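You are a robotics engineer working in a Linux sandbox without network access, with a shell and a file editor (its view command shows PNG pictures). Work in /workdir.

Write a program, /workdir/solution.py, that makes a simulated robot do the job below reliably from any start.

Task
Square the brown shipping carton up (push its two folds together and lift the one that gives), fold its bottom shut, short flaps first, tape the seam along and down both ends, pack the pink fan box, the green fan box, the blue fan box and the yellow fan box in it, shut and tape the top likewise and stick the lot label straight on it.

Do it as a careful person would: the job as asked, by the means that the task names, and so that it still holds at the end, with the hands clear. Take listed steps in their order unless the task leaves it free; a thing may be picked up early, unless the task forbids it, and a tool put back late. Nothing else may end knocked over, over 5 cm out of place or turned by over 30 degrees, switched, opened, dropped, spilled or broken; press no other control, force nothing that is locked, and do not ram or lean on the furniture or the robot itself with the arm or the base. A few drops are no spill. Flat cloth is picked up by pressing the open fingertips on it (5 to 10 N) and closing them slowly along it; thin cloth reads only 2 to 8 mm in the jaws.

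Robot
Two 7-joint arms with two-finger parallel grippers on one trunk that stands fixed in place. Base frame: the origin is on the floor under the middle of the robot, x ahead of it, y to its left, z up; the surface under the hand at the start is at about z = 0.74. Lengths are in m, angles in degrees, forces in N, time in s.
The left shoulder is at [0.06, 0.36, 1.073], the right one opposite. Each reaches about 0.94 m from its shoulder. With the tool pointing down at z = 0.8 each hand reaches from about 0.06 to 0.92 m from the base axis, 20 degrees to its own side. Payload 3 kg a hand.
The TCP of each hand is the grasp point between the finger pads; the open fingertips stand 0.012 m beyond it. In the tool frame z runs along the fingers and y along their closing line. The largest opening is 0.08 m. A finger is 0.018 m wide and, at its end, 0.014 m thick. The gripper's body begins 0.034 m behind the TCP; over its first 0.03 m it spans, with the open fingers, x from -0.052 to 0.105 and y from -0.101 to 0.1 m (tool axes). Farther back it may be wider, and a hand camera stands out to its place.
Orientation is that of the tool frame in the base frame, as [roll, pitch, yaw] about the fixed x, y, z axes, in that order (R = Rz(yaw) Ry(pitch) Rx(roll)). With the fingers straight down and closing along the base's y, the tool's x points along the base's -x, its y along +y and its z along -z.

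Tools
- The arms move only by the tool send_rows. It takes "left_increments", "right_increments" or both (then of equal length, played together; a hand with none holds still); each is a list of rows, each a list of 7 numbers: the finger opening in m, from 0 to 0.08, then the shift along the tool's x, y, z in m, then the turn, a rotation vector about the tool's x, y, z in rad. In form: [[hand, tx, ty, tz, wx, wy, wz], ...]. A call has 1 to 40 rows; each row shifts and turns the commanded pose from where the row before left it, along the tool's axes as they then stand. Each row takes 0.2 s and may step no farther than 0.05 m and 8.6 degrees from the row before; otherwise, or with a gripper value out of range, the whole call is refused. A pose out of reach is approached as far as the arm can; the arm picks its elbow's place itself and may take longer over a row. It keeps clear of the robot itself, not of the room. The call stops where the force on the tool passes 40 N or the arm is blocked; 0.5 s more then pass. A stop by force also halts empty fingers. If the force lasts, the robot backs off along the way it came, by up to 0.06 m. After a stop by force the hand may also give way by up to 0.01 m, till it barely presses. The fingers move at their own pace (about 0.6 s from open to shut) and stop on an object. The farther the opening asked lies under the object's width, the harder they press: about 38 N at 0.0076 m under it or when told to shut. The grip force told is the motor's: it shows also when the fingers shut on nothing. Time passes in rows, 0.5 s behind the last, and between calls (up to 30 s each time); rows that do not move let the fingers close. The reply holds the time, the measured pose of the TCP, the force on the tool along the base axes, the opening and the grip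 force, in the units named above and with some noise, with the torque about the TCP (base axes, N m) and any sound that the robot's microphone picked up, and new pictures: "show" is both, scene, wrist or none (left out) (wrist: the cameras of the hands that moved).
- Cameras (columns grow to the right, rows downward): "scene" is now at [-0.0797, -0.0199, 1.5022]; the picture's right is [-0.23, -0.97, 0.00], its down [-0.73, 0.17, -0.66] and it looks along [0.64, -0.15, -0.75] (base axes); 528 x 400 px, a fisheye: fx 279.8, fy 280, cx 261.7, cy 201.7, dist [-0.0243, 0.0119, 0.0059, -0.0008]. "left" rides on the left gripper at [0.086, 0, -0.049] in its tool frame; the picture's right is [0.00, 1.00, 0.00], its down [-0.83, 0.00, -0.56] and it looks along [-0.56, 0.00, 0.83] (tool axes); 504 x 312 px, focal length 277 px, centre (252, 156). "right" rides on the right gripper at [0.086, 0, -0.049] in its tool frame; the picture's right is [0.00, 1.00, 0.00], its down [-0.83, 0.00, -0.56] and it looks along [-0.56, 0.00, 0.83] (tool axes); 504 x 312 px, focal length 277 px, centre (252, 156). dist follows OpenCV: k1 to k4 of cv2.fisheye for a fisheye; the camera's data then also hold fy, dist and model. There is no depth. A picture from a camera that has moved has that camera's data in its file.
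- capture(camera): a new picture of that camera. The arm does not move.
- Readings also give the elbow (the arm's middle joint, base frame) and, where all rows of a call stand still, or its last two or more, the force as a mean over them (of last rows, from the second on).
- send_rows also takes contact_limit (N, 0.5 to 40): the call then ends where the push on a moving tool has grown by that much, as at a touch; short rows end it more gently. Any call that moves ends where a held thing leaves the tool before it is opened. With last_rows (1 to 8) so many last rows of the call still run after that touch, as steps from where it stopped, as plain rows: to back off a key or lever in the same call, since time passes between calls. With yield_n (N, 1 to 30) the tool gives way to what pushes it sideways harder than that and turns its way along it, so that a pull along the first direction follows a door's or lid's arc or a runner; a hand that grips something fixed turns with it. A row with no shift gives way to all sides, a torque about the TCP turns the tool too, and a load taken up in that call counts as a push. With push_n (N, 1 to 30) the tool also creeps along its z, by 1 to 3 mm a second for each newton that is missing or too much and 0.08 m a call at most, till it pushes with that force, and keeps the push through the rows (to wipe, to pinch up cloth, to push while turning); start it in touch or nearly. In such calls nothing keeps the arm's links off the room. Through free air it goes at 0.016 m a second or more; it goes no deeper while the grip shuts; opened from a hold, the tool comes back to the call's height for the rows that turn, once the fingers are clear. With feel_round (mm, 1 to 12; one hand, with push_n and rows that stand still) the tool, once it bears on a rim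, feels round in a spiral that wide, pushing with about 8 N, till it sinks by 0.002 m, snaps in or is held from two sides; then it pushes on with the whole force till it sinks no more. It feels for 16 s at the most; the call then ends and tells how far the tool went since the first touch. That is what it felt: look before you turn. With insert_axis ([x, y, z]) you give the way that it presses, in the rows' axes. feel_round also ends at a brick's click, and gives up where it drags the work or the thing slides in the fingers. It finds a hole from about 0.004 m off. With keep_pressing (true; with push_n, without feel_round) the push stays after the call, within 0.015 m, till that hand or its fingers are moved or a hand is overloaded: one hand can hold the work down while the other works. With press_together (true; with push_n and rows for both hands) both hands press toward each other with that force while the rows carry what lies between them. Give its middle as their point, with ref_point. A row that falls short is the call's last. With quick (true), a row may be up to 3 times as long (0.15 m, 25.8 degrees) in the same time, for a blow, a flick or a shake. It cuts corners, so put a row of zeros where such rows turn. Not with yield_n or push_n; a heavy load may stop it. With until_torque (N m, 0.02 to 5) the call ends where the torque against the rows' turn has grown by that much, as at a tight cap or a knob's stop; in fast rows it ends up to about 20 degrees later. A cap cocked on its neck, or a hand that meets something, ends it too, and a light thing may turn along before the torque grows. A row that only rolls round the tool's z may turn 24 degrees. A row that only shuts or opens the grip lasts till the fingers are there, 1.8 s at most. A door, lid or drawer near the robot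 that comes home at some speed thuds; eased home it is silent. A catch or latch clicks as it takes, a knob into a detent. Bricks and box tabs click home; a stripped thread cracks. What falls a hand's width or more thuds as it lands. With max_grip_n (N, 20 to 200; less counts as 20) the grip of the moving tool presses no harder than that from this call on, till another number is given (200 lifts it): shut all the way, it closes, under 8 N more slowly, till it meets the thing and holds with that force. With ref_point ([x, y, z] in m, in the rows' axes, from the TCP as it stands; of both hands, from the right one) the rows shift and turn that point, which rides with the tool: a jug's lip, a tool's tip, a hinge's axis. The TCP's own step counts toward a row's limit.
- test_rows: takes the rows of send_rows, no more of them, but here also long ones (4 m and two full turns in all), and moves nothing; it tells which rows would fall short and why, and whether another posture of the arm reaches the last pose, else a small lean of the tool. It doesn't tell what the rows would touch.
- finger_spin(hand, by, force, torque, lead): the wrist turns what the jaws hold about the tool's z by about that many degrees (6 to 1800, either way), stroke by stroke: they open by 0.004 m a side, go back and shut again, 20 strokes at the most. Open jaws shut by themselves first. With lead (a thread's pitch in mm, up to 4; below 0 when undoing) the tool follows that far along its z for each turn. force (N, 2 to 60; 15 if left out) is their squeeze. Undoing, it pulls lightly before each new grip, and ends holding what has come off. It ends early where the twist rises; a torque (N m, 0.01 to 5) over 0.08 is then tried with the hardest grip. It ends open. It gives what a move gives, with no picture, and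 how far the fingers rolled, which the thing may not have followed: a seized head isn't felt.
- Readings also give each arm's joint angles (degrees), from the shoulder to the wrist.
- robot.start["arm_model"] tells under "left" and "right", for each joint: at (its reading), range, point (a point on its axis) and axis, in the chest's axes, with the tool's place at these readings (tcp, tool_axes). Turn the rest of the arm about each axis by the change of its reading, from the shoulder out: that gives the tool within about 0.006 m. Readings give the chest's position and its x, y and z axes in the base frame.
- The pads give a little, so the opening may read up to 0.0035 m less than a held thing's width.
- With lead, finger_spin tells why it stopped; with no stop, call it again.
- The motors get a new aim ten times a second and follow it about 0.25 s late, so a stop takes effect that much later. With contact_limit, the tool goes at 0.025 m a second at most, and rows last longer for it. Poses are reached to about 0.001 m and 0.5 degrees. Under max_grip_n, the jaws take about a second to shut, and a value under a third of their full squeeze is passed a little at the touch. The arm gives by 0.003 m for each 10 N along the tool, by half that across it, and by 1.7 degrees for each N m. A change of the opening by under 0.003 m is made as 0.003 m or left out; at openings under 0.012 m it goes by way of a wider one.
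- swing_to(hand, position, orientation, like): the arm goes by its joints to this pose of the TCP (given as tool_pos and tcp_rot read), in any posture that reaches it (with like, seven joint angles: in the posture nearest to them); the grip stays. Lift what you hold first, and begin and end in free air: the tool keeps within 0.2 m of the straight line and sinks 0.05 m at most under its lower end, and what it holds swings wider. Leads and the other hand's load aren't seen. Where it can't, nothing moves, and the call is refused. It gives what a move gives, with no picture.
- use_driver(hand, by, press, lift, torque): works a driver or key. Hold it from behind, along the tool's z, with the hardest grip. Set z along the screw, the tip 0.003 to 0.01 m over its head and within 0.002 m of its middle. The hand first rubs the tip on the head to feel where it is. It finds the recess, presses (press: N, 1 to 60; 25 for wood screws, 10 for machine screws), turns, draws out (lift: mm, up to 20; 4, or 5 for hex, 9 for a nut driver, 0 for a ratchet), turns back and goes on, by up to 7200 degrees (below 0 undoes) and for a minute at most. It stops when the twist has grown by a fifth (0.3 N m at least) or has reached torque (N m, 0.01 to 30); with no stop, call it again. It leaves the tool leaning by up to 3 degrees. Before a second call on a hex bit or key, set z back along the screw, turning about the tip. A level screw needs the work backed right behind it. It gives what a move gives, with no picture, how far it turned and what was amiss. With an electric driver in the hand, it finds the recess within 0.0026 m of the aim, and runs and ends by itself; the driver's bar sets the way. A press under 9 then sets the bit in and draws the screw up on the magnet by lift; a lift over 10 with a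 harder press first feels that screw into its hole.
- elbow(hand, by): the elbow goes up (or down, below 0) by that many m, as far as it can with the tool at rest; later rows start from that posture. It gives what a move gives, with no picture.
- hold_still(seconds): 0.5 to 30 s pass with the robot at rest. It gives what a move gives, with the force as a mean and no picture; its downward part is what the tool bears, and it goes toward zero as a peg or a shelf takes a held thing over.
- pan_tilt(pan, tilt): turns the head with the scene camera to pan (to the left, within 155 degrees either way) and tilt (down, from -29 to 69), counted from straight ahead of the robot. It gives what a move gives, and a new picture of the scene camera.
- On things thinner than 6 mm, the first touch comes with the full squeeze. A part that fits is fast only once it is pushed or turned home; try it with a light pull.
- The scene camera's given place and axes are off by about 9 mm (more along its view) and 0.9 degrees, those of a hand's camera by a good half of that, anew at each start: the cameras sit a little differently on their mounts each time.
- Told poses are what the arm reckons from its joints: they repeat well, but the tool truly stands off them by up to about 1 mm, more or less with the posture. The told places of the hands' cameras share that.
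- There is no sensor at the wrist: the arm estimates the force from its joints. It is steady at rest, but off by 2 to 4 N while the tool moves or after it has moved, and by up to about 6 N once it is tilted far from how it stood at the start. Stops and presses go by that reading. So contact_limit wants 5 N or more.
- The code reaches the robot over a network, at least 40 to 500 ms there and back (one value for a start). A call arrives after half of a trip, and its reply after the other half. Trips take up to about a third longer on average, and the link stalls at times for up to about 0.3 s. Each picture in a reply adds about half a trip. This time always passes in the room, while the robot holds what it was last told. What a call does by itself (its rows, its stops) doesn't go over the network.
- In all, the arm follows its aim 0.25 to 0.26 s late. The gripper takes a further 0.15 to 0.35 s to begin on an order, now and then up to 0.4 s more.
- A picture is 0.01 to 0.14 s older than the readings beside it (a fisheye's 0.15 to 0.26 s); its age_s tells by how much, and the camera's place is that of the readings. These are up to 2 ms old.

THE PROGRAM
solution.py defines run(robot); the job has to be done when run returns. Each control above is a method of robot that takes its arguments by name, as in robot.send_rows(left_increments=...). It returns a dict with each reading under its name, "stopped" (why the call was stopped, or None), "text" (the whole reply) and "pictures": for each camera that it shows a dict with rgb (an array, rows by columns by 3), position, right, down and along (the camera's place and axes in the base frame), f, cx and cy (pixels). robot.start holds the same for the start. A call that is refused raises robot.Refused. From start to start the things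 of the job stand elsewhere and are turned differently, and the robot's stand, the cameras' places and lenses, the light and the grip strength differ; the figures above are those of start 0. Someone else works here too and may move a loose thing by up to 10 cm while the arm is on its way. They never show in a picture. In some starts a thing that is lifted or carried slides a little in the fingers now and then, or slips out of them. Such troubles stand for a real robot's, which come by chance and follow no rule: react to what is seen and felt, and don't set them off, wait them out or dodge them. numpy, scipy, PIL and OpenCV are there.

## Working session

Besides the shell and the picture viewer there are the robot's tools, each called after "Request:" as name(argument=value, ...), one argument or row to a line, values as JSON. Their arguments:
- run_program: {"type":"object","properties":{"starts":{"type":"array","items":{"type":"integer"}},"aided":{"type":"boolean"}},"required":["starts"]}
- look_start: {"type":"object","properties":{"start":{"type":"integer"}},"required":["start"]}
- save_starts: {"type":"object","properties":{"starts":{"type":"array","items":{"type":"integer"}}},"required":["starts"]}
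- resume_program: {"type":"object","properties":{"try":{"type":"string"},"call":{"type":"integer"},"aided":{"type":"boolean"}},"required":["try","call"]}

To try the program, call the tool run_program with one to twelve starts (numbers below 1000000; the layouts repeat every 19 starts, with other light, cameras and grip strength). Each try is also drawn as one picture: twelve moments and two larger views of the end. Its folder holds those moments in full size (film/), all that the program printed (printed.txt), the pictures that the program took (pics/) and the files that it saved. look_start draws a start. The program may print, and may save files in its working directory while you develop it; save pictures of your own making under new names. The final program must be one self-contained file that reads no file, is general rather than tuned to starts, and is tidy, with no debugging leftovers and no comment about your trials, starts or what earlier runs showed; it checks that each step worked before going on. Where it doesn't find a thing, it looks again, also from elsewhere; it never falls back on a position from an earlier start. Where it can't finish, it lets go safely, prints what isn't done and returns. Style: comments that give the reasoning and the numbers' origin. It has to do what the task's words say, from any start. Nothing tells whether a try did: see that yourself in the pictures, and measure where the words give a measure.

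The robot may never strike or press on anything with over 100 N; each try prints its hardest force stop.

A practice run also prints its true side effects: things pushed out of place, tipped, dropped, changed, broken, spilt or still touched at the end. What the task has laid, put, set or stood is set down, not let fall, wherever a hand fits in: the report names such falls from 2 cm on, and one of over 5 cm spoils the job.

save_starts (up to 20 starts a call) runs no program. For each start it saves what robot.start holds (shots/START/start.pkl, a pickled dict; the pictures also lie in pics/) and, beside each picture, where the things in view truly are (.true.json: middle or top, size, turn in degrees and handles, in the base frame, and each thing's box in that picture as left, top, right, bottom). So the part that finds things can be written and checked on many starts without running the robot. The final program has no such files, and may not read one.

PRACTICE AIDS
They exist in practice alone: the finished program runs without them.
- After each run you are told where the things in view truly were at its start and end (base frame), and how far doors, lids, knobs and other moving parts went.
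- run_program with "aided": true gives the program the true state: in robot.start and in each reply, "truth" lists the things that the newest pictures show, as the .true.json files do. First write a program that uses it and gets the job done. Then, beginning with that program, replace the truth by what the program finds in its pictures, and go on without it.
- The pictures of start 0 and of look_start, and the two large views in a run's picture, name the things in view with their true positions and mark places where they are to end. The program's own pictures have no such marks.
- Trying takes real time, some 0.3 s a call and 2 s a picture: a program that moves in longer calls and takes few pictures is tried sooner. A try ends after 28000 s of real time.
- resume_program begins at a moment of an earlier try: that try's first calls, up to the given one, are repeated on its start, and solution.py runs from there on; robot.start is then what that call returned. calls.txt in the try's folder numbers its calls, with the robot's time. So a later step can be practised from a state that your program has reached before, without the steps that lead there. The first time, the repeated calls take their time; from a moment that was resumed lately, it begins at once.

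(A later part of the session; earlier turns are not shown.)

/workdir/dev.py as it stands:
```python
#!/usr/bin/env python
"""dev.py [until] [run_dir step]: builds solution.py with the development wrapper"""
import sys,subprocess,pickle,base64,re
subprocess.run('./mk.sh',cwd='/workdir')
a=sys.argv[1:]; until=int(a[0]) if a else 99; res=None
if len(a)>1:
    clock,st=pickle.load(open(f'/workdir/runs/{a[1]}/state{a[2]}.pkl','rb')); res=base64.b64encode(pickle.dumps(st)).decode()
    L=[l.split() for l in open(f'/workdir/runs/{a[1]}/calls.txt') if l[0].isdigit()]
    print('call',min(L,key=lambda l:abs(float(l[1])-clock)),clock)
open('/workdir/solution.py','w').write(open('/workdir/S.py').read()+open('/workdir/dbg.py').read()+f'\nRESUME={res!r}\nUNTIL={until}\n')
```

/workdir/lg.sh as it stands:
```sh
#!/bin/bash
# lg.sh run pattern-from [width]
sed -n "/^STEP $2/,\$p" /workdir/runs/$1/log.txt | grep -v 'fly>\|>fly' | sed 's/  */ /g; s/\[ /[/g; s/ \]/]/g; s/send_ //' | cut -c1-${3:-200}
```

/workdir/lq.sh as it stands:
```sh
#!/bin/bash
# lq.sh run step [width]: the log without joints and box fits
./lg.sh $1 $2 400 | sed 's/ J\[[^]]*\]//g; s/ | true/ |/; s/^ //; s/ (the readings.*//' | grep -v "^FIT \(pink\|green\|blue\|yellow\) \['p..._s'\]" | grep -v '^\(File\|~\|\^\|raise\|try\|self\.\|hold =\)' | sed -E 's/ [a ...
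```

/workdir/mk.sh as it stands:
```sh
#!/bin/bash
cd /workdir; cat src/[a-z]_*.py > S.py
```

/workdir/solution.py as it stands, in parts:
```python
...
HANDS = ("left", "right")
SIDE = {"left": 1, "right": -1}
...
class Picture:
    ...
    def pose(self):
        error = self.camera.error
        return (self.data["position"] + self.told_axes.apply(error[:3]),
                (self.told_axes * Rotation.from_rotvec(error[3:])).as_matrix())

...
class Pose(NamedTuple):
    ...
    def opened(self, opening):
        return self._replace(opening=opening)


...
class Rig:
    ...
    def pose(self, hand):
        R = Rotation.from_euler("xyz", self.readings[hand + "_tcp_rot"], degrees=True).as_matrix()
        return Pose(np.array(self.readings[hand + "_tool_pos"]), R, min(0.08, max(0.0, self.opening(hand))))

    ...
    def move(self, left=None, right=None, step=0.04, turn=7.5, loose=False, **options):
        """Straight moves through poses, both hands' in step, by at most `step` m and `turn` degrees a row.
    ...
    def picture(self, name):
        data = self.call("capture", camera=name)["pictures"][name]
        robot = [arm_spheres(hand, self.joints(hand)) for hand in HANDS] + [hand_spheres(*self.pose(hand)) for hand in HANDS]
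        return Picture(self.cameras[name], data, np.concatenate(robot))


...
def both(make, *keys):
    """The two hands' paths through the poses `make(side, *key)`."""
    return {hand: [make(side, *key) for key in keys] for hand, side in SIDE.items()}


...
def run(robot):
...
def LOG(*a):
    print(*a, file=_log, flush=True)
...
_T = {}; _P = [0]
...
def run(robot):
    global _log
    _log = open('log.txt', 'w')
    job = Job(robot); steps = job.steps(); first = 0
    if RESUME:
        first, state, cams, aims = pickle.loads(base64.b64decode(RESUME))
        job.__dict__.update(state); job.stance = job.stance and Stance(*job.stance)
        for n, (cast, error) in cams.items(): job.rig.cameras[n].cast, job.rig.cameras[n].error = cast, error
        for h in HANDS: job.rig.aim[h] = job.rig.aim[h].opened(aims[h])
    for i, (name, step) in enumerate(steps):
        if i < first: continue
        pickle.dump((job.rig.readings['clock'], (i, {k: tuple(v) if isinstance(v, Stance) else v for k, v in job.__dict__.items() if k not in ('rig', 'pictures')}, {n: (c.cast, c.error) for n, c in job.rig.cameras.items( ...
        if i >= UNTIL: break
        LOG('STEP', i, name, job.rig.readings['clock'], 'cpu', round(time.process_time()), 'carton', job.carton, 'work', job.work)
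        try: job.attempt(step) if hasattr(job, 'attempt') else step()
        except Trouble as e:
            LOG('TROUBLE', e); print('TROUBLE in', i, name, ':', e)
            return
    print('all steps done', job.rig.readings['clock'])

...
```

Request:
run_program(
  starts=[4,9,3,0],
  aided=true,
)

```text
start 4: the program ran to its end; ended at 473 s after 209 calls; force stops 1, the hardest at 40 N; side effects: none; picture: runs/068_start4/film.png
truly, at the start (base frame, m): brown shipping carton middle [0.545, -0.085, 0.742], turned -90.0 degrees; pink fan box middle [0.51, 0.115, 0.759], turned 0.0 degrees; brown shipping carton inside top [0.5, -0.085, 0.828], turned -90.0 degrees; green fan box middle [0.643, 0.307, 0.759], turned 76.0 degrees; blue fan box middle [0.512, 0.334, 0.759], turned 163.0 degrees; yellow fan box middle [0.744, 0.33, 0.759], turned -110.0 degrees; lot label middle [0.695, 0.13, 0.815], turned -90.0 degrees; brown shipping carton left wall middle [0.545, -0.05, 0.749], turned to 2.0 degrees (shut 90.0, open 0.0); brown shipping carton left bottom flap middle [0.455, -0.05, 0.749], turned to 0.0 degrees (shut 90.0, open 0.0); brown shipping carton front bottom flap middle [0.451, -0.085, 0.742], turned to 0.0 degrees (shut 90.0, open 0.0); brown shipping carton left top flap middle [0.635, -0.05, 0.749], turned to 0.0 degrees (shut 90.0, open 0.0); brown shipping carton back wall middle [0.545, -0.255, 0.752], turned to 178.0 degrees (shut 90.0, open 0.0); brown shipping carton front top flap middle [0.639, -0.085, 0.742], turned to 0.0 degrees (shut 90.0, open 0.0); brown shipping carton back bottom flap middle [0.451, -0.255, 0.752], turned to 0.0 degrees (shut 90.0, open 0.0); brown shipping carton back top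 flap middle [0.639, -0.255, 0.752], turned to 0.0 degrees (shut 90.0, open 0.0); label feeder middle [0.721, 0.13, 0.777], turned -90.0 degrees
truly, at the end (base frame, m): brown shipping carton middle [0.395, -0.182, 0.876], turned -100.0 degrees; pink fan box middle [0.478, 0.23, 0.759], turned -1.0 degrees; brown shipping carton inside top [0.48, -0.198, 0.921], turned -100.0 degrees; green fan box middle [0.643, 0.307, 0.759], turned 76.0 degrees; blue fan box middle [0.512, 0.334, 0.759], turned 163.0 degrees; yellow fan box middle [0.744, 0.33, 0.759], turned -110.0 degrees; lot label middle [0.695, 0.13, 0.815], turned -90.0 degrees; brown shipping carton right wall middle [0.459, -0.318, 0.876], turned to 89.6 degrees (shut 90.0, open 0.0); brown shipping carton right bottom flap middle [0.466, -0.276, 0.923], turned to 90.7 degrees (shut 90.0, open 0.0); brown shipping carton front bottom flap middle [0.395, -0.182, 0.97], turned to 0.2 degrees (shut 90.0, open 0.0)
truly, parts that move: brown shipping carton left wall turns from 90 (shut) to 0 (open) degrees: 2 at the start, 2 to 134 on the way, 89.6 at the end; brown shipping carton left bottom flap turns from 90 (shut) to 0 (open) degrees: 0 at the start, 0 to 152.7 on the way, 93.1 at the end; brown shipping carton front bottom flap turns from 90 (shut) to 0 (open) degrees: 0 at the start, 0 to 0.2 on the way, 0.2 at the end; brown shipping carton left top flap turns from 90 (shut) to 0 (open) degrees: 0 at the start, 0 to 0.1 on the way, 0.1 at the end; brown shipping carton back wall turns from 90 (shut) to 0 (open) degrees: 178 at the start, 46 to 178 on the way, 90.4 at the end; brown shipping carton front top flap turns from 90 (shut) to 0 (open) degrees: 0 at the start, 0 to 2.4 on the way, 1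 at the end; brown shipping carton back bottom flap turns from 90 (shut) to 0 (open) degrees: 0 at the start, 0 to 0.1 on the way, 0.1 at the end; brown shipping carton back top flap turns from 90 (shut) to 0 (open) degrees: 0 at the start, -0.2 to 0.7 on the way, 0.7 at the end
Trying again because a move ended early (stopped in row 12 (right hand): the force on the tool passed its limit at 40 N (the readings are from after the stop); the commanded pose is now the measured one).
Trying again because a move ended early (left hand out of reach, approached as far as the arm can).
Trying again because a move ended early (left hand out of reach, approached as far as the arm can).
Trying again because a move ended early (left hand out of reach, approached as far as the arm can).
TROUBLE in 4 fold the long bottom flaps : a move ended early (left hand out of reach, approached as far as the arm can)

start 9: the program ran to its end; ended at 509 s after 239 calls; force stops 1, the hardest at 40 N; side effects: none; picture: runs/068_start9/film.png
truly, at the start (base frame, m): brown shipping carton middle [0.595, -0.135, 0.742], turned -90.0 degrees; pink fan box middle [0.56, 0.065, 0.759], turned 0.0 degrees; brown shipping carton inside top [0.55, -0.135, 0.828], turned -90.0 degrees; green fan box middle [0.56, 0.143, 0.759], turned 2.0 degrees; blue fan box middle [0.563, 0.295, 0.759], turned -121.0 degrees; yellow fan box middle [0.692, 0.221, 0.759], turned 57.0 degrees; lot label middle [0.745, 0.08, 0.815], turned -90.0 degrees; brown shipping carton left wall middle [0.595, -0.1, 0.749], turned to 2.0 degrees (shut 90.0, open 0.0); brown shipping carton back wall middle [0.595, -0.305, 0.752], turned to 178.0 degrees (shut 90.0, open 0.0); brown shipping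 carton front bottom flap middle [0.501, -0.135, 0.742], turned to 0.0 degrees (shut 90.0, open 0.0); brown shipping carton left bottom flap middle [0.505, -0.1, 0.749], turned to 0.0 degrees (shut 90.0, open 0.0); brown shipping carton back bottom flap middle [0.501, -0.305, 0.752], turned to 0.0 degrees (shut 90.0, open 0.0); brown shipping carton front top flap middle [0.689, -0.135, 0.742], turned to 0.0 degrees (shut 90.0, open 0.0); brown shipping carton left top flap middle [0.685, -0.1, 0.749], turned to 0.0 degrees (shut 90.0, open 0.0); brown shipping carton back top flap middle [0.689, -0.305, 0.752], turned to 0.0 degrees (shut 90.0, open 0.0); label feeder middle [0.771, 0.08, 0.777], turned -90.0 degrees
truly, at the end (base frame, m): brown shipping carton middle [0.448, -0.186, 0.876], turned -99.0 degrees; pink fan box middle [0.749, 0.381, 0.759], turned 0.0 degrees; brown shipping carton inside top [0.533, -0.2, 0.921], turned -99.0 degrees; green fan box middle [0.56, 0.143, 0.759], turned 2.0 degrees; blue fan box middle [0.563, 0.295, 0.759], turned -121.0 degrees; yellow fan box middle [0.692, 0.221, 0.759], turned 57.0 degrees; lot label middle [0.745, 0.08, 0.815], turned -90.0 degrees; brown shipping carton right wall middle [0.513, -0.321, 0.876], turned to 89.2 degrees (shut 90.0, open 0.0); brown shipping carton right bottom flap middle [0.521, -0.279, 0.921], turned to 93.1 degrees (shut 90.0, open 0.0); brown shipping carton front bottom flap middle [0.448, -0.186, 0.97], turned to 0.1 degrees (shut 90.0, open 0.0)
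truly, parts that move: brown shipping carton left wall turns from 90 (shut) to 0 (open) degrees: 2 at the start, 2 to 133.9 on the way, 89.2 at the end; brown shipping carton back wall turns from 90 (shut) to 0 (open) degrees: 178 at the start, 46.1 to 178 on the way, 90.8 at the end; brown shipping carton front bottom flap turns from 90 (shut) to 0 (open) degrees: 0 at the start, 0 to 0.1 on the way, 0.1 at the end; brown shipping carton left bottom flap turns from 90 (shut) to 0 (open) degrees: 0 at the start, 0 to 149 on the way, 90.7 at the end; brown shipping carton back bottom flap turns from 90 (shut) to 0 (open) degrees: 0 at the start, 0 to 0 on the way, 0 at the end; brown shipping carton front top flap turns from 90 (shut) to 0 (open) degrees: 0 at the start, 0 to 1.2 on the way, 0.7 at the end; brown shipping carton left top flap turns from 90 (shut) to 0 (open) degrees: 0 at the start, 0 to 0 on the way, 0 at the end; brown shipping carton back top flap turns from 90 (shut) to 0 (open) degrees: 0 at the start, 0 to 0.9 on the way, 0.9 at the end
Trying again because a move ended early (stopped in row 13 (right hand): the force on the tool passed its limit at 40 N (the readings are from after the stop); the commanded pose is now the measured one).
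Trying again because the carton has been moved.
Trying again because a move ended early (left hand out of reach, approached as far as the arm can).
Trying again because a move ended early (left hand out of reach, approached as far as the arm can).
Trying again because a move ended early (left hand out of reach, approached as far as the arm can).
TROUBLE in 4 fold the long bottom flaps : a move ended early (left hand out of reach, approached as far as the arm can)

start 3: the program ran to its end; ended at 522 s after 234 calls; force stops 1, the hardest at 40 N; side effects: none; picture: runs/068_start3/film.png
truly, at the start (base frame, m): pink fan box middle [0.436, 0.089, 0.759], turned 3.0 degrees; brown shipping carton inside top [0.468, -0.108, 0.828], turned -93.0 degrees; green fan box middle [0.597, 0.103, 0.759], turned -99.0 degrees; blue fan box middle [0.509, 0.209, 0.759], turned 102.0 degrees; yellow fan box middle [0.648, 0.31, 0.759], turned 150.0 degrees; lot label middle [0.684, 0.078, 0.815], turned -84.0 degrees; brown shipping carton back wall middle [0.504, -0.28, 0.752], turned to 178.0 degrees (shut 90.0, open 0.0); brown shipping carton back top flap middle [0.598, -0.284, 0.752], turned to 0.0 degrees (shut 90.0, open 0.0); brown shipping carton front top flap middle [0.606, -0.115, 0.742], turned to 0.0 degrees (shut 90.0, open 0.0); brown shipping carton left top flap middle [0.604, -0.079, 0.749], turned to 0.0 degrees (shut 90.0, open 0.0); brown shipping carton left wall middle [0.514, -0.075, 0.749], turned to 2.0 degrees (shut 90.0, open 0.0); brown shipping carton back bottom flap middle [0.41, -0.275, 0.752], turned to 0.0 degrees (shut 90.0, open 0.0); brown shipping carton front bottom flap middle [0.418, -0.106, 0.742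], turned to 0.0 degrees (shut 90.0, open 0.0); brown shipping carton left bottom flap middle [0.424, -0.071, 0.749], turned to 0.0 degrees (shut 90.0, open 0.0); label feeder middle [0.71, 0.081, 0.777], turned -84.0 degrees; leaflet middle [0.892, -0.296, 0.873], turned -87.0 degrees
truly, at the end (base frame, m): brown shipping carton middle [0.386, -0.185, 0.876], turned -100.0 degrees; pink fan box middle [0.39, 0.171, 0.759], turned 90.0 degrees; brown shipping carton inside top [0.472, -0.2, 0.921], turned -100.0 degrees; green fan box middle [0.592, 0.28, 0.759], turned -84.0 degrees; blue fan box middle [0.509, 0.209, 0.759], turned 102.0 degrees; yellow fan box middle [0.655, 0.331, 0.759], turned 135.0 degrees; lot label middle [0.684, 0.078, 0.815], turned -84.0 degrees; brown shipping carton right wall middle [0.451, -0.32, 0.876], turned to 89.8 degrees (shut 90.0, open 0.0); brown shipping carton right bottom flap middle [0.458, -0.277, 0.922], turned to 91.2 degrees (shut 90.0, open 0.0); brown shipping carton front bottom flap middle [0.386, -0.185, 0.97], turned to 0.3 degrees (shut 90.0, open 0.0)
truly, parts that move: brown shipping carton back wall turns from 90 (shut) to 0 (open) degrees: 178 at the start, 46.1 to 178 on the way, 90.2 at the end; brown shipping carton back top flap turns from 90 (shut) to 0 (open) degrees: 0 at the start, -0.7 to 0.5 on the way, 0.5 at the end; brown shipping carton front top flap turns from 90 (shut) to 0 (open) degrees: 0 at the start, 0 to 1.5 on the way, 0.9 at the end; brown shipping carton left top flap turns from 90 (shut) to 0 (open) degrees: 0 at the start, 0 to 0.4 on the way, 0.4 at the end; brown shipping carton left wall turns from 90 (shut) to 0 (open) degrees: 2 at the start, 2 to 133.9 on the way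, 89.8 at the end; brown shipping carton back bottom flap turns from 90 (shut) to 0 (open) degrees: 0 at the start, -0.2 to 0 on the way, -0.2 at the end; brown shipping carton front bottom flap turns from 90 (shut) to 0 (open) degrees: 0 at the start, 0 to 0.8 on the way, 0.3 at the end; brown shipping carton left bottom flap turns from 90 (shut) to 0 (open) degrees: 0 at the start, 0 to 151.5 on the way, 92.4 at the end
Trying again because a move ended early (stopped in row 40 (left hand): the force on the tool passed its limit at 40 N (the readings are from after the stop); the commanded pose is now the measured one).
Trying again because the carton has been moved.
Trying again because the carton has been moved.
Trying again because a move ended early (left hand out of reach, approached as far as the arm can).
Trying again because a move ended early (left hand out of reach, approached as far as the arm can).
Trying again because a move ended early (left hand out of reach, approached as far as the arm can).
TROUBLE in 4 fold the long bottom flaps : a move ended early (left hand out of reach, approached as far as the arm can)

start 0: the program ran to its end; ended at 236 s after 112 calls; force stops 1, the hardest at 40 N; side effects: none; picture: runs/068_start0/film.png
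truly, at the start (base frame, m): pink fan box middle [0.613, -0.118, 0.759], turned -167.0 degrees; brown shipping carton inside top [0.474, -0.298, 0.828], turned -88.0 degrees; green fan box middle [0.51, -0.023, 0.759], turned 9.0 degrees; blue fan box middle [0.646, 0.09, 0.759], turned 178.0 degrees; yellow fan box middle [0.855, 0.087, 0.759], turned -49.0 degrees; lot label middle [0.762, -0.162, 0.815], turned -75.0 degrees; brown shipping carton back wall middle [0.526, -0.466, 0.752], turned to 178.0 degrees (shut 90.0, open 0.0); brown shipping carton back bottom flap middle [0.432, -0.47, 0.752], turned to 0.0 degrees (shut 90.0, open 0.0); brown shipping carton left wall middle [0.517, -0.261, 0.749], turned to 2.0 degrees (shut 90.0, open 0.0); brown shipping carton front bottom flap middle [0.425, -0.3, 0.742], turned to 0.0 degrees (shut 90.0, open 0.0); brown shipping carton left bottom flap middle [0.427, -0.265, 0.749], turned to 0.0 degrees (shut 90.0, open 0.0); brown shipping carton back top flap middle [0.62, -0.462, 0.752], turned to 0.0 degrees (shut 90.0, open 0.0); brown shipping carton front top flap middle [0.612, -0.292, 0.742], turned to 0.0 degrees (shut 90.0, open 0.0); brown shipping carton left top flap middle [0.607, -0.257, 0.749], turned to 0.0 degrees (shut 90.0, open 0.0); label feeder middle [0.787, -0.156, 0.777], turned -75.0 degrees
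truly, at the end (base frame, m): brown shipping carton middle [0.527, -0.492, 0.742], turned -88.0 degrees; pink fan box middle [0.601, 0.199, 0.759], turned -180.0 degrees; green fan box middle [0.48, 0.05, 0.759], turned 90.0 degrees; blue fan box middle [0.646, 0.09, 0.759], turned 178.0 degrees; yellow fan box middle [0.855, 0.087, 0.759], turned -49.0 degrees; lot label middle [0.762, -0.162, 0.815], turned -75.0 degrees; brown shipping carton back bottom flap middle [0.433, -0.493, 0.915], turned to 0.0 degrees (shut 90.0, open 0.0); brown shipping carton back wall middle [0.527, -0.49, 0.915], turned to 89.4 degrees (shut 90.0, open 0.0); brown shipping carton right bottom flap middle [0.442, -0.616, 0.829], turned to -0.0 degrees (shut 90.0, open 0.0); brown shipping carton back top flap middle [0.621, -0.486, 0.915], turned to 0.0 degrees (shut 90.0, open 0.0); brown shipping carton right wall middle [0.532, -0.612, 0.829], turned to 90.6 degrees (shut 90.0, open 0.0); brown shipping carton left bottom flap middle [0.432, -0.373, 0.829], turned to 0.0 degrees (shut 90.0, open 0.0); brown shipping carton right top flap middle [0.622, -0.609, 0.829], turned to -0.0 degrees (shut 90.0, open 0.0); brown shipping carton left wall middle [0.522, -0.369, 0.829], turned to 90.6 degrees (shut 90.0, open 0.0); brown shipping carton front bottom flap middle [0.433, -0.496, 0.742], turned to 0.0 degrees (shut 90.0, open 0.0)
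truly, parts that move: brown shipping carton back wall turns from 90 (shut) to 0 (open) degrees: 178 at the start, 45.6 to 178 on the way, 89.4 at the end; brown shipping carton back bottom flap turns from 90 (shut) to 0 (open) degrees: 0 at the start, 0 to 0 on the way, 0 at the end; brown shipping carton left wall turns from 90 (shut) to 0 (open) degrees: 2 at the start, 2 to 134.4 on the way, 90.6 at the end; brown shipping carton front bottom flap turns from 90 (shut) to 0 (open) degrees: 0 at the start, 0 to 0 on the way, 0 at the end; brown shipping carton left bottom flap turns from 90 (shut) to 0 (open) degrees: 0 at the start, 0 to 0 on the way, 0 at the end; brown shipping carton back top flap turns from 90 (shut) to 0 (open) degrees: 0 at the start, 0 to 0 on the way, 0 at the end; brown shipping carton front top flap turns from 90 (shut) to 0 (open) degrees: 0 at the start, 0 to 0.2 on the way, 0.2 at the end; brown shipping carton left top flap turns from 90 (shut) to 0 (open) degrees: 0 at the start, 0 to 0 on the way, 0 at the end
Trying again because a move ended early (stopped in row 12 (right hand): the force on the tool passed its limit at 40 N (the readings are from after the stop); the commanded pose is now the measured one).
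Trying again because the left arm cannot reach [ 0.52 -0.31  1.15].
Trying again because the left arm cannot reach [ 0.52 -0.31  1.15].
TROUBLE in 1 square the carton up : the left arm cannot reach [ 0.52 -0.31  1.15]
```

```bash
cd /workdir; for r in $(ls runs | tail -4); do echo == $r; grep -h "^STEP\|LETGO\|TROUBLE" runs/$r/log.txt | cut -c1-260 | sed 's/ carton \[.*//' | awk '/^STEP/{s=$0;next}{if(s)print s; s=""; print}END{if(s)print s}'; done
```

```text
== 068_start0
STEP 1 square the carton up 50.5 cpu 3
LETGO un_path>.Trouble: a move ended early (stopped in row 12 (right hand): the force on the tool passed its limit at 40 N (the readings are from after the stop); the commanded pose is now the measured one) ['square_up:1535', 'raise_fold:1558', 'move:517']
LETGO <run_path>.Trouble: the left arm cannot reach [ 0.52 -0.31  1.15] ['square_up:1535', 'raise_fold:1563', 'measure:1381']
LETGO <run_path>.Trouble: the left arm cannot reach [ 0.52 -0.31  1.15] ['measure:1381', 'fly:1296']
LETGO <run_path>.Trouble: the left arm cannot reach [ 0.52 -0.31  1.15] ['measure:1381', 'fly:1296']
TROUBLE the left arm cannot reach [ 0.52 -0.31  1.15]
== 068_start3
STEP 1 square the carton up 56.0 cpu 3
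LETGO run_path>.Trouble: a move ended early (stopped in row 40 (left hand): the force on the tool passed its limit at 40 N (the readings are from after the stop); the commanded pose is now the measured one) ['square_up:1535', 'raise_fold:1558', 'move:517']
LETGO <run_path>.Trouble: the carton has been moved ['square_up:1535', 'raise_fold:1551', 'confirm:1400']
LETGO <run_path>.Trouble: the carton has been moved ['square_up:1535', 'raise_fold:1551', 'confirm:1400']
STEP 4 fold the long bottom flaps 400.4 cpu 9
LETGO <run_path>.Trouble: a move ended early (left hand out of reach, approached as far as the arm can) ['fold_long_flaps:1637', 'move:517']
LETGO <run_path>.Trouble: a move ended early (left hand out of reach, approached as far as the arm can) ['fold_long_flaps:1637', 'move:517']
LETGO <run_path>.Trouble: a move ended early (left hand out of reach, approached as far as the arm can) ['fold_long_flaps:1637', 'move:517']
LETGO <run_path>.Trouble: a move ended early (left hand out of reach, approached as far as the arm can) ['fold_long_flaps:1637', 'move:517']
TROUBLE a move ended early (left hand out of reach, approached as far as the arm can)
== 068_start4
STEP 1 square the carton up 59.6 cpu 3
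LETGO un_path>.Trouble: a move ended early (stopped in row 12 (right hand): the force on the tool passed its limit at 40 N (the readings are from after the stop); the commanded pose is now the measured one) ['square_up:1535', 'raise_fold:1558', 'move:517']
STEP 4 fold the long bottom flaps 363.8 cpu 8
LETGO <run_path>.Trouble: a move ended early (left hand out of reach, approached as far as the arm can) ['fold_long_flaps:1637', 'move:517']
LETGO <run_path>.Trouble: a move ended early (left hand out of reach, approached as far as the arm can) ['fold_long_flaps:1637', 'move:517']
LETGO <run_path>.Trouble: a move ended early (left hand out of reach, approached as far as the arm can) ['fold_long_flaps:1637', 'move:517']
LETGO <run_path>.Trouble: a move ended early (left hand out of reach, approached as far as the arm can) ['fold_long_flaps:1637', 'move:517']
TROUBLE a move ended early (left hand out of reach, approached as far as the arm can)
== 068_start9
STEP 1 square the carton up 56.4 cpu 3
LETGO un_path>.Trouble: a move ended early (stopped in row 13 (right hand): the force on the tool passed its limit at 40 N (the readings are from after the stop); the commanded pose is now the measured one) ['square_up:1535', 'raise_fold:1558', 'move:517']
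STEP 3 fold the short bottom flaps 324.2 cpu 8
LETGO <run_path>.Trouble: the carton has been moved ['fold_short_flaps:1604', 'confirm:1400']
STEP 4 fold the long bottom flaps 403.9 cpu 9
LETGO <run_path>.Trouble: a move ended early (left hand out of reach, approached as far as the arm can) ['fold_long_flaps:1637', 'move:517']
LETGO <run_path>.Trouble: a move ended early (left hand out of reach, approached as far as the arm can) ['fold_long_flaps:1637', 'move:517']
LETGO <run_path>.Trouble: a move ended early (left hand out of reach, approached as far as the arm can) ['fold_long_flaps:1637', 'move:517']
LETGO <run_path>.Trouble: a move ended early (left hand out of reach, approached as far as the arm can) ['fold_long_flaps:1637', 'move:517']
TROUBLE a move ended early (left hand out of reach, approached as far as the arm can)
```

```bash
cd /workdir && for s in 0 3 4; do echo == $s; ./lq.sh 068_start$s 1 190 | grep -A100 "raise_fold" | grep -v "let_go\|rise" | sed '/^STEP 2/,$d' | head -22; done; echo; ./lq.sh 068_start9 2 190 | grep "FIT card\|LETGO" | head -6;  grep "SHORT" runs/068_start4/log.txt | head -1 | cut -c1-400;  grep -B3 "SHORT" runs/068_start4/log.txt | head -3 | cut -c1-250
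```

```text
== 0
142.7 raise_fold:1552 L [0.496 -0.161 0.754] F[-1 0 2] o0.040 R [0.516 -0.603 0.754] F[1 0 -1] o0.040 
145.2 raise_fold:1555 L [0.498 -0.169 0.754] F[-6 23 9] o0.040 R [0.514 -0.595 0.755] F[-1 -21 0] o0.040 
153.8 raise_fold:1558 L [0.501 -0.252 0.755] F[1 2 -1] o0.040 R [0.516 -0.593 0.898] F[0 -3 -1] o0.040 
156.9 raise_fold:1558 L [0.502 -0.283 0.758] F[-1 0 1] o0.040 R [0.516 -0.59 0.909] F[0 -2 -1] o0.040 STOP stopped in row 12 (right hand): the force on the tool passed its limit at 40 N
LETGO .Trouble: a move ended early (stopped in row 12 (right hand): the force on the tool passed its limit at 40 N
FIT card ['p017_s', 'p018_l', 'p019_r'] [0.5279 -0.4707 92.6139 72.7261 -9.1362 -0.5599 -3.4308 -12.7553] m0.79 n453 | [0.522, -0.383, 0.742] -87.0 0 bw=162.0 lw=18.0 rw=18.0
FIT card ['p020_s', 'p021_l', 'p022_r'] [0.5222 -0.4703 92.4572 69.9127 -9.8351 5.3158 -0.0381 -12.7553] m0.69 n110 | [0.522, -0.383, 0.742] -87.0 0 bw=162.0 lw=18.0 rw=18.0
190.2 raise_fold:1552 L [0.502 -0.25 0.754] F[0 0 2] o0.040 R [0.521 -0.686 0.798] F[0 1 2] o0.040 
192.4 raise_fold:1555 L [0.504 -0.259 0.753] F[-5 16 7] o0.040 R [0.521 -0.678 0.801] F[-3 -13 2] o0.040 
201.1 raise_fold:1558 L [0.508 -0.364 0.756] F[-3 3 1] o0.040 R [0.522 -0.669 0.908] F[-1 -5 6] o0.040 
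205.6 raise_fold:1558 L [0.507 -0.334 0.756] F[-2 2 0] o0.040 R [0.518 -0.597 0.91] F[0 -3 -1] o0.040 
209.5 raise_fold:1559 L [0.5 -0.206 1.007] F[-1 0 1] o0.040 
214.3 raise_fold:1560 R [0.514 -0.509 0.87] F[-1 -1 0] o0.040 
221.0 hold_ raise_fold:1561 L [0.501 -0.206 1.007] F[-2 0 0] o0.040 R [0.514 -0.509 0.87] F[-1 -1 -1] o0.040 
228.8 raise_fold:1562 R [0.522 -0.671 0.95] F[0 0 -2] o0.040 
LETGO <run_path>.Trouble: the left arm cannot reach [0.52 -0.31 1.15] ['square_up:1535', 'raise_fold:1563', 'measure:1381']
LETGO <run_path>.Trouble: the left arm cannot reach [0.52 -0.31 1.15] ['measure:1381', 'fly:1296']
LETGO <run_path>.Trouble: the left arm cannot reach [0.52 -0.31 1.15] ['measure:1381', 'fly:1296']
TROUBLE the left arm cannot reach [0.52 -0.31 1.15]
== 3
140.7 raise_fold:1552 L [0.504 0.024 0.753] F[-1 1 4] o0.040 R [0.481 -0.417 0.754] F[-1 -1 -1] o0.040 
143.2 raise_fold:1555 L [0.505 0.017 0.753] F[1 24 7] o0.040 R [0.48 -0.409 0.754] F[-2 -26 -3] o0.040 
152.1 raise_fold:1558 L [0.501 -0.06 0.755] F[0 2 2] o0.040 R [0.482 -0.408 0.894] F[2 -2 1] o0.040 STOP stopped in row 40 (left hand): the force on the tool passed its limit at 40 N
LETGO .Trouble: a move ended early (stopped in row 40 (left hand): the force on the tool passed its limit at 40 N
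FIT card ['p015_s', 'p016_l', 'p017_r'] [0.4732 -0.2062 94.6073 72.665 -0.0269 0.4655 0.2064 -1.2183] m0.86 n491 | [0.467, -0.129, 0.742] -85.0 0 bw=163.5 lw=16.4 rbf=1.0 rw=16.4
FIT card ['p018_s', 'p019_l', 'p020_r'] [0.471 -0.2231 93.1112 69.3727 -5.3599 2.7066 7.9841 6.5645] m0.78 n136 | [0.467, -0.129, 0.742] -85.0 0 bw=163.5 lw=16.4 rbf=1.0 rw=16.4
LETGO <run_path>.Trouble: the carton has been moved ['square_up:1535', 'raise_fold:1551', 'confirm:1400']
FIT card ['p021_s', 'p022_l', 'p023_r'] [0.4737 -0.2075 94.5304 72.8467 -0.9991 0.5312 -0.1039 -1.9843] m0.86 n472 | [0.467, -0.129, 0.742] -85.0 0 bw=163.5 lw=16.4 rbf=1.0 rw=16.4
FIT card ['p024_s', 'p025_l', 'p026_r'] [0.4721 -0.2228 93.7909 69.5734 -4.7247 2.3726 6.4341 5.0904] m0.75 n132 | [0.467, -0.129, 0.742] -85.0 0 bw=163.5 lw=16.4 rbf=1.0 rw=16.4
LETGO <run_path>.Trouble: the carton has been moved ['square_up:1535', 'raise_fold:1551', 'confirm:1400']
FIT card ['p027_s', 'p028_l', 'p029_r'] [0.4741 -0.2085 94.5228 73.1012 -2.5999 0.298 -0.5632 -2.9802] m0.84 n463 | [0.467, -0.129, 0.742] -85.0 0 bw=163.5 lw=16.4 rbf=1.0 rw=16.4
FIT card ['p030_s', 'p031_l', 'p032_r'] [0.4721 -0.2176 94.4378 71.0485 -7.0557 4.566 0.3716 1.413] m0.78 n148 | [0.467, -0.129, 0.742] -85.0 0 bw=163.5 lw=16.4 rbf=1.0 rw=16.4
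255.2 raise_fold:1552 L [0.442 0.012 0.754] F[1 2 0] o0.040 R [0.477 -0.424 0.798] F[1 0 0] o0.040 
257.5 raise_fold:1555 L [0.442 0.004 0.753] F[-2 17 3] o0.040 R [0.476 -0.416 0.8] F[0 -18 5] o0.040 
266.3 raise_fold:1558 L [0.451 -0.1 0.755] F[0 7 -2] o0.040 R [0.476 -0.409 0.91] F[3 -7 12] o0.040 
270.9 raise_fold:1558 L [0.448 -0.072 0.756] F[1 4 -1] o0.040 R [0.47 -0.336 0.91] F[0 -1 1] o0.040 
274.9 raise_fold:1559 L [0.438 0.056 1.007] F[1 1 -1] o0.040 
279.9 raise_fold:1560 R [0.463 -0.248 0.871] F[1 0 3] o0.040 
286.7 hold_ raise_fold:1561 L [0.438 0.055 1.007] F[1 1 -1] o0.040 R [0.463 -0.248 0.871] F[1 0 3] o0.040 
294.7 raise_fold:1562 R [0.475 -0.41 0.951] F[2 0 1] o0.040 
FIT card ['p033_s', 'p034_l', 'p035_r'] [0.4734 -0.2276 93.8221 0.1174 1.9447 0.4616 0.3214 1.1615] m0.92 n608 | [0.474, -0.228, 0.742] -86.0 0 bw=90.3 lw=89.7 rbf=1.0 rw=89.7
== 4
160.0 raise_fold:1552 L [0.515 0.059 0.754] F[1 2 0] o0.040 R [0.517 -0.385 0.754] F[0 -1 1] o0.040 
162.8 raise_fold:1555 L [0.516 0.05 0.754] F[-3 25 4] o0.040 R [0.517 -0.377 0.754] F[0 -25 1] o0.040 
171.7 raise_fold:1558 L [0.516 -0.033 0.755] F[0 7 -3] o0.040 R [0.517 -0.376 0.899] F[1 -4 2] o0.040 
174.9 raise_fold:1558 L [0.516 -0.064 0.756] F[0 5 -2] o0.040 R [0.517 -0.374 0.912] F[0 -4 0] o0.040 STOP stopped in row 12 (right hand): the force on the tool passed its limit at 40 N
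LETGO .Trouble: a move ended early (stopped in row 12 (right hand): the force on the tool passed its limit at 40 N
FIT card ['p021_s', 'p022_l', 'p023_r'] [0.524 -0.2514 88.3036 68.1941 -3.8922 0.8175 2.7927 -2.6729] m0.76 n455 | [0.526, -0.165, 0.742] -92.0 0 bw=158.6 lw=21.4 rtf=1.0 rw=21.4
FIT card ['p024_s', 'p025_l', 'p026_r'] [0.5218 -0.2499 88.6553 66.9328 0.2098 3.7403 0.4744 1.0381] m0.78 n160 | [0.526, -0.165, 0.742] -92.0 0 bw=158.6 lw=21.4 rtf=1.0 rw=21.4
214.8 raise_fold:1552 L [0.516 -0.033 0.753] F[0 4 0] o0.040 R [0.503 -0.464 0.811] F[0 -1 -1] o0.040 
217.1 raise_fold:1555 L [0.516 -0.039 0.754] F[-5 20 2] o0.040 R [0.503 -0.456 0.814] F[-2 -16 4] o0.040 
225.9 raise_fold:1558 L [0.513 -0.138 0.756] F[1 11 -2] o0.040 R [0.505 -0.439 0.918] F[-4 -12 24] o0.040 
230.0 raise_fold:1558 L [0.513 -0.111 0.756] F[0 4 -4] o0.040 R [0.505 -0.374 0.912] F[0 -2 3] o0.040 
234.1 raise_fold:1559 L [0.517 0.017 1.007] F[0 2 -3] o0.040 
239.2 raise_fold:1560 R [0.507 -0.285 0.871] F[1 0 1] o0.040 
246.1 hold_ raise_fold:1561 L [0.517 0.017 1.007] F[0 2 -2] o0.040 R [0.507 -0.286 0.871] F[1 0 0] o0.040 
254.2 raise_fold:1562 R [0.503 -0.449 0.951] F[1 1 -2] o0.040 
FIT card ['p027_s', 'p028_l', 'p029_r'] [0.5217 -0.2669 88.5333 -0.6219 3.9955 2.1299 1.5622 2.6948] m0.85 n560 | [0.523, -0.268, 0.742] -92.0 0 bw=89.8 lw=90.2 rtf=1.0 rw=90.2

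FIT card ['p033_s', 'p034_l', 'p035_r'] [0.5897 -0.3246 86.7974 -0.8332 2.8593 3.7644 1.7199 4.3598] m0.84 n178 | [0.592, -0.326, 0.742] -93.0 0 bw=90.2 lw=89.8 rw=89.8
FIT card ['p036_s', 'p037_l', 'p038_r'] [0.5367 -0.1963 80.4187 -2.4089 4.0188 -2.272 -0.37 2.3104] m0.78 n568 | [0.447, -0.185, 0.876] -100.0 90 bw=90.8 lw=89.2 rw=89.2
FIT card ['p039_s', 'p040_l', 'p041_r'] [0.5282 -0.1983 85.4839 3.4115 -0.0048 -0.2026 1.2948 -3.7907] m0.76 n249 | [0.447, -0.185, 0.876] -100.0 90 bw=90.8 lw=89.2 rw=89.2
LETGO <run_path>.Trouble: the carton has been moved ['fold_short_flaps:1604', 'confirm:1400']
FIT card ['p042_s', 'p043_l', 'p044_r'] [0.5352 -0.2022 80.5813 2.1076 2.9826 -1.9511 1.8904 2.1203] m0.74 n505 | [0.447, -0.185, 0.876] -100.0 90 bw=90.8 lw=89.2 rw=89.2
FIT card ['p045_s', 'p046_l', 'p047_r'] [0.5263 -0.1985 82.6859 2.1404 1.7882 2.8036 1.0915 -3.4694] m0.78 n269 | [0.447, -0.185, 0.876] -100.0 90 bw=90.8 lw=89.2 rw=89.2
  377.6 send_ attempt>fold_long_flaps:1637 L [ 0.368 -0.165  1.106] F[-1  4 -1] o0.060 J[ 62   7  -1 105  -4  64  52] R [ 0.6   -0.218  1.1  ] F[1 0 0] o0.060 J[ -41    6   57  109   -3   72 -153]   SHORT left hand out of reach, approached as far as the arm can row 4 (row 4: the arm would meet the other arm; short by 0.013 m and 0.0 degrees)
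  369.3 swing fly_over_long_flaps>fly:1298 L [ 0.388 -0.058  1.16 ] F[ 0  2 -1] o0.080 J[ 59  -8  -6 115  -5  69  45]  
  372.3 swing fly_over_long_flaps>fly:1298 R [ 0.579 -0.336  1.16 ] F[ 0  0 -1] o0.080 J[   0   -5    2  110    1   80 -168]  
  373.9 send_ fly_over_long_flaps>fly:1299 L [ 0.387 -0.058  1.16 ] F[ 0  2 -2] o0.060 J[ 59  -8  -6 116  -4  69  44] R [ 0.578 -0.337  1.161] F[ 0  0 -1] o0.060 J[   0   -5    2  110    1   80 -168]  
```

```bash
cd /workdir && sed -n '/^STEP 1/,$p' runs/068_start3/log.txt | grep -B8 -m1 "STOP" | sed 's/  */ /g' | cut -c1-420; grep -n "" runs/068_start3/calls.txt | awk '$2>135 && $2<156' | head; ls runs/068_start3/film
```

```text
FIT blue ['p011_s'] [ 0.5099 0.2091 103.1909] m0.83 n58 | true [0.509, 0.209, 0.759] 102.0 0 
FIT yellow ['p011_s'] [ 0.6568 0.3312 135.5316] m0.62 n37 | true [0.655, 0.331, 0.759] 135.0 0 
 127.3 swing raise_fold>fly:1298 L [0.504 0.033 1.101] F[ 1 0 -1] o0.066 J[ 32 0 4 115 0 66 -56] 
 129.8 swing raise_fold>fly:1298 R [ 0.481 -0.423 1.1 ] F[-1 -2 0] o0.080 J[ -6 -23 -2 138 -1 64 -95] 
 137.4 send_ raise_fold>fly:1299 L [0.504 0.028 0.777] F[ 0 1 -1] o0.040 J[ 36 31 1 125 -1 24 -55] R [ 0.48 -0.421 0.779] F[ 1 0 -1] o0.040 J[ -6 19 -2 150 3 12 -98] 
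FIT card ['p012_s', 'p013_l', 'p014_r'] [ 0.5075 -0.1961 86.7222] m0.94 n328 | true [0.512, -0.11, 0.742] -93.0 0 bbf=0.0 btf=0.0 bw=178.0 fbf=0.0 ftf=0.0 lbf=0.0 ltf=0.0 lw=2.0 rbf=-0.0 rtf=-0.0 rw=2.0
 140.7 send_ square_up>raise_fold:1552 L [0.504 0.024 0.753] F[-1 1 4] o0.040 J[ 38 35 0 123 0 22 -56] R [ 0.481 -0.417 0.754] F[-1 -1 -1] o0.040 J[ -6 24 -1 148 4 8 -98] 
 143.2 send_ square_up>raise_fold:1555 L [0.505 0.017 0.753] F[ 1 24 7] o0.040 J[ 39 36 -1 122 0 23 -55] R [ 0.48 -0.409 0.754] F[ -2 -26 -3] o0.040 J[ -4 23 -2 149 3 8 -96] 
 152.1 send_ square_up>raise_fold:1558 L [ 0.501 -0.06 0.755] F[0 2 2] o0.040 J[ 29 40 14 117 8 15 -62] R [ 0.482 -0.408 0.894] F[ 2 -2 1] o0.040 J[ 0 -1 -3 150 -32 36 -63] STOP stopped in row 40 (left hand): the force on the tool passed its limit at 40 N (the readings are from after the stop); the commanded pose is now the measured one
62:62 137.4 s send_rows
63:63 137.7 s capture
64:64 138.1 s capture
65:65 138.5 s capture
66:66 140.7 s send_rows
67:67 143.2 s send_rows
68:68 152.1 s send_rows
69:69 153.7 s send_rows
00_0s.png
01_27s.png
02_49s.png
03_83s.png
04_124s.png
05_172s.png
06_205s.png
07_266s.png
08_353s.png
09_431s.png
10_463s.png
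11_522s.png
```

View /workdir/runs/068_start3/film.png

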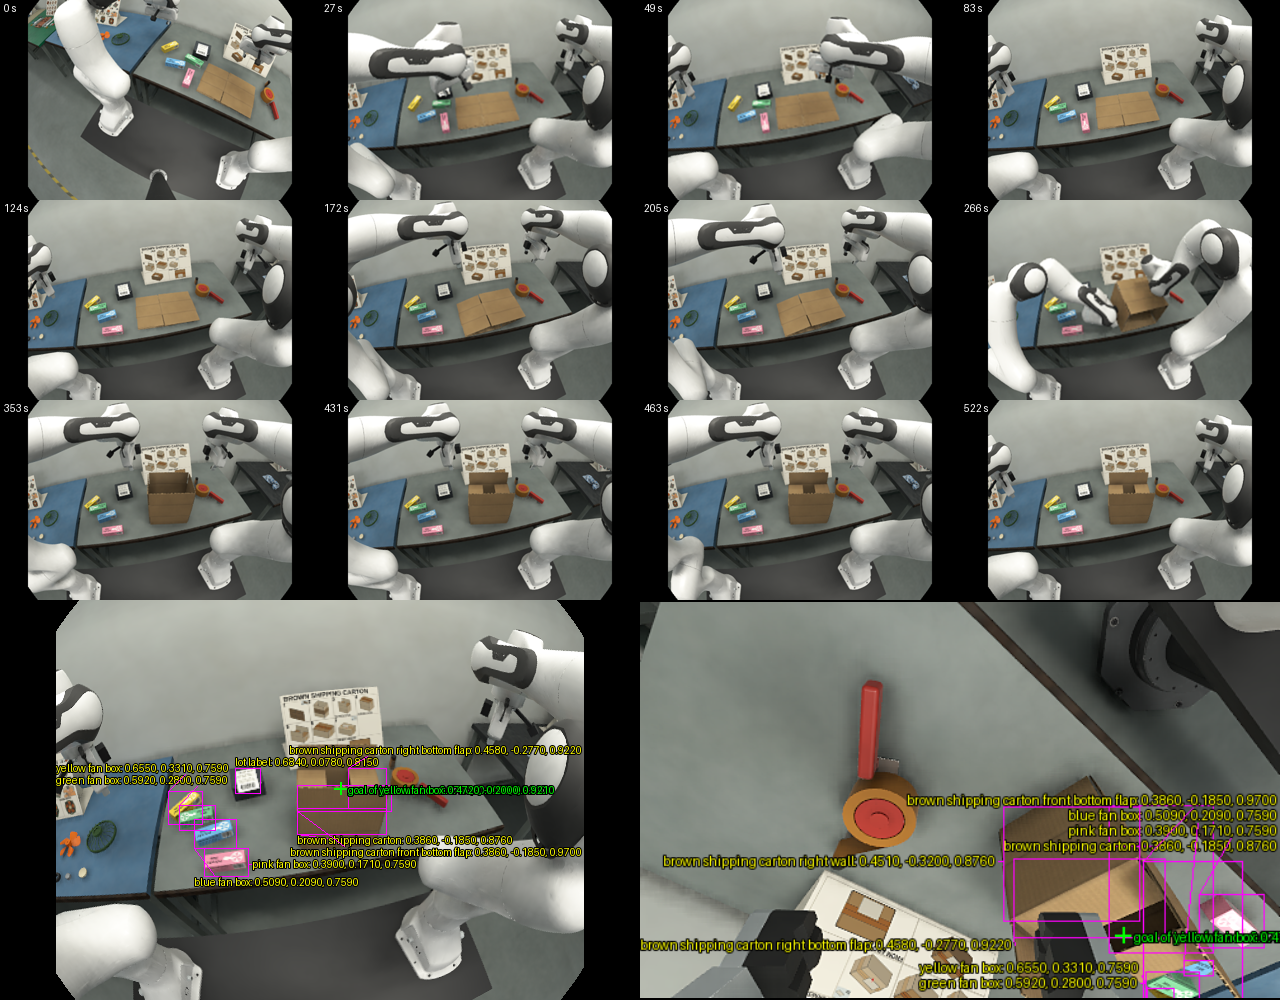

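```bash
cd /workdir && cat > ex.py <<'EOF'
#!/usr/bin/env python
"""ex.py file [run_dir step]: solution.py = S + dbg + an experiment (defines exp(job))"""
import sys,subprocess
subprocess.run(['./dev.py','99',*sys.argv[2:]],cwd='/workdir')
s=open('/workdir/solution.py').read()
s=s.replace("    for i, (name, step) in enumerate(steps):\n        if i < first","    LOG('STEP 0'); return exp(job)\n    for i, (name, step) in enumerate(steps):\n        if i < first")
open('/workdir/solution.py','w').write(s+'\n'+open(sys.argv[1]).read())
EOF
chmod +x ex.py; cat > x1.py <<'EOF'
def exp(job):
    rig=job.rig; flat=np.array([0.5075,-0.1961,86.72])
    for h,s in SIDE.items(): rig.aim[h]=rig.aim[h].opened(0.04)
    def folds(*keys): return both(raising, *[(flat, *key) for key in keys])
    rig.move(**folds((0,0.009)),step=0.002)
    way = ((4, 0.009), (10, 0.009), (15, 0.006), (25, 0.004), (40, 0.003), (45,0.0025),(50, 0.002), (54,0.002),(57,0.002),(60, 0.002),(63,0.002),(66,0.002),(69,0.002), (72, 0.002),(76, 0), (82, 0), (86,0),(90, 0),(96,0), (102, 0))
    for k in way:
        try: rig.move(**folds(k),step=0.004)
        except Trouble as e: LOG('T',e)
        if k[0] in (40,60,72,82,90,102):
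            rig.picture('scene'); LOG(k,_T['brown shipping carton']['centre'],_T['brown shipping carton']['yaw'],[x['now'] for n,x in _T.items() if 'left wall' in n],[(rig.pose(h).position-rig.aim[h].position).round(4) for h in HANDS])
EOF
./ex.py x1.py 068_start3 1
```

```text
call ['34', '56.0', 's', 'send_rows'] 56.0
```

Request:
resume_program(
  try="068_start3",
  call=66,
  aided=true,
)

```text
start 3: the program crashed; ended at 153 s after 7 calls; force stops 0; side effects: pk carton right is still touched; pk carton left is still touched; picture: runs/069_start3/film.png
truly, at the start (base frame, m): pink fan box middle [0.436, 0.089, 0.759], turned 3.0 degrees; brown shipping carton inside top [0.468, -0.108, 0.828], turned -93.0 degrees; green fan box middle [0.597, 0.103, 0.759], turned -99.0 degrees; blue fan box middle [0.509, 0.209, 0.759], turned 102.0 degrees; yellow fan box middle [0.648, 0.31, 0.759], turned 150.0 degrees; lot label middle [0.684, 0.078, 0.815], turned -84.0 degrees; brown shipping carton back wall middle [0.504, -0.28, 0.752], turned to 178.0 degrees (shut 90.0, open 0.0); brown shipping carton back top flap middle [0.598, -0.284, 0.752], turned to 0.0 degrees (shut 90.0, open 0.0); brown shipping carton front top flap middle [0.606, -0.115, 0.742], turned to 0.0 degrees (shut 90.0, open 0.0); brown shipping carton left top flap middle [0.604, -0.079, 0.749], turned to 0.0 degrees (shut 90.0, open 0.0); brown shipping carton left wall middle [0.514, -0.075, 0.749], turned to 2.0 degrees (shut 90.0, open 0.0); brown shipping carton back bottom flap middle [0.41, -0.275, 0.752], turned to 0.0 degrees (shut 90.0, open 0.0); brown shipping carton front bottom flap middle [0.418, -0.106, 0.742], turned to 0.0 degrees (shut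 90.0, open 0.0); brown shipping carton left bottom flap middle [0.424, -0.071, 0.749], turned to 0.0 degrees (shut 90.0, open 0.0); label feeder middle [0.71, 0.081, 0.777], turned -84.0 degrees; leaflet middle [0.892, -0.296, 0.873], turned -87.0 degrees
truly, at the end (base frame, m): brown shipping carton middle [0.511, -0.15, 0.742], turned -93.0 degrees; pink fan box middle [0.39, 0.171, 0.759], turned 90.0 degrees; brown shipping carton inside top [0.467, -0.147, 0.829], turned -93.0 degrees; green fan box middle [0.592, 0.28, 0.759], turned -84.0 degrees; blue fan box middle [0.509, 0.209, 0.759], turned 102.0 degrees; yellow fan box middle [0.655, 0.331, 0.759], turned 135.0 degrees; lot label middle [0.684, 0.078, 0.815], turned -84.0 degrees; brown shipping carton left wall middle [0.514, -0.093, 0.8], turned to 40.5 degrees (shut 90.0, open 0.0); brown shipping carton right wall middle [0.501, -0.335, 0.797], turned to 40.5 degrees (shut 90.0, open 0.0); brown shipping carton left bottom flap middle [0.424, -0.088, 0.8], turned to 0.0 degrees (shut 90.0, open 0.0); brown shipping carton right bottom flap middle [0.411, -0.33, 0.797], turned to -0.0 degrees (shut 90.0, open 0.0); brown shipping carton back wall middle [0.504, -0.279, 0.856], turned to 139.5 degrees (shut 90.0, open 0.0); brown shipping carton left top flap middle [0.604, -0.098, 0.8], turned to 0.0 degrees (shut 90.0, open 0.0); brown shipping carton right top flap middle [0.591, -0.34, 0.797], turned to -0.0 degrees (shut 90.0, open 0.0); brown shipping carton back bottom flap middle [0.411, -0.274, 0.856], turned to 0.0 degrees (shut 90.0, open 0.0); brown shipping carton front bottom flap middle [0.417, -0.145, 0.742], turned to 0.0 degrees (shut 90.0, open 0.0)
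truly, parts that move: brown shipping carton back wall turns from 90 (shut) to 0 (open) degrees: 178 at the start, 139.5 to 178 on the way, 139.5 at the end; brown shipping carton back top flap turns from 90 (shut) to 0 (open) degrees: 0 at the start, 0 to 0 on the way, 0 at the end; brown shipping carton front top flap turns from 90 (shut) to 0 (open) degrees: 0 at the start, 0 to 0 on the way, 0 at the end; brown shipping carton left top flap turns from 90 (shut) to 0 (open) degrees: 0 at the start, 0 to 0 on the way, 0 at the end; brown shipping carton left wall turns from 90 (shut) to 0 (open) degrees: 2 at the start, 2 to 40.5 on the way, 40.5 at the end; brown shipping carton back bottom flap turns from 90 (shut) to 0 (open) degrees: 0 at the start, 0 to 0 on the way, 0 at the end; brown shipping carton front bottom flap turns from 90 (shut) to 0 (open) degrees: 0 at the start, 0 to 0 on the way, 0 at the end; brown shipping carton left bottom flap turns from 90 (shut) to 0 (open) degrees: 0 at the start, 0 to 0 on the way, 0 at the end
Traceback (most recent call last):
  File "solution.py", line 1964, in run
    LOG('STEP 0'); return exp(job)
                          ~~~^^^^^
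  File "solution.py", line 1989, in exp
    rig.picture('scene'); LOG(k,_T['brown shipping carton']['centre'],_T['brown shipping carton']['yaw'],[x['now'] for n,x in _T.items() if 'left wall' in n],[(rig.pose(h).position-rig.aim[h].position).round(4) for h in HANDS])
                                ~~^^^^^^^^^^^^^^^^^^^^^^^^^
KeyError: 'brown shipping carton'
```

```bash
cd /workdir && ./lq.sh $(ls runs | tail -1) 0 | sed 's/o0.0[0-9]*//g'
```

```text
STEP 0
143.2 exp:1983 L [0.506 0.018 0.753] F[2 23 5]  R [0.48 -0.408 0.754] F[-3 -23 -1]  
144.5 exp:1986 L [0.506 0.018 0.753] F[2 24 6]  R [0.48 -0.408 0.76] F[-2 -25 -3]  
146.3 exp:1986 L [0.506 0.016 0.753] F[2 26 6]  R [0.48 -0.408 0.778] F[-3 -22 -1]  
147.9 exp:1986 L [0.505 0.013 0.753] F[2 18 5]  R [0.48 -0.408 0.793] F[-1 -16 -1]  
150.1 exp:1986 L [0.504 0.003 0.753] F[0 13 6]  R [0.48 -0.409 0.821] F[-1 -12 2]  
152.8 exp:1986 L [0.503 -0.02 0.753] F[1 14 4]  R [0.48 -0.409 0.859] F[0 -8 3]  
```

```bash
cd /workdir && sed -i "s/_T\['brown shipping carton'\]\['centre'\],_T\['brown shipping carton'\]\['yaw'\],//" x1.py && ./ex.py x1.py 068_start3 1
```

```text
call ['34', '56.0', 's', 'send_rows'] 56.0
```

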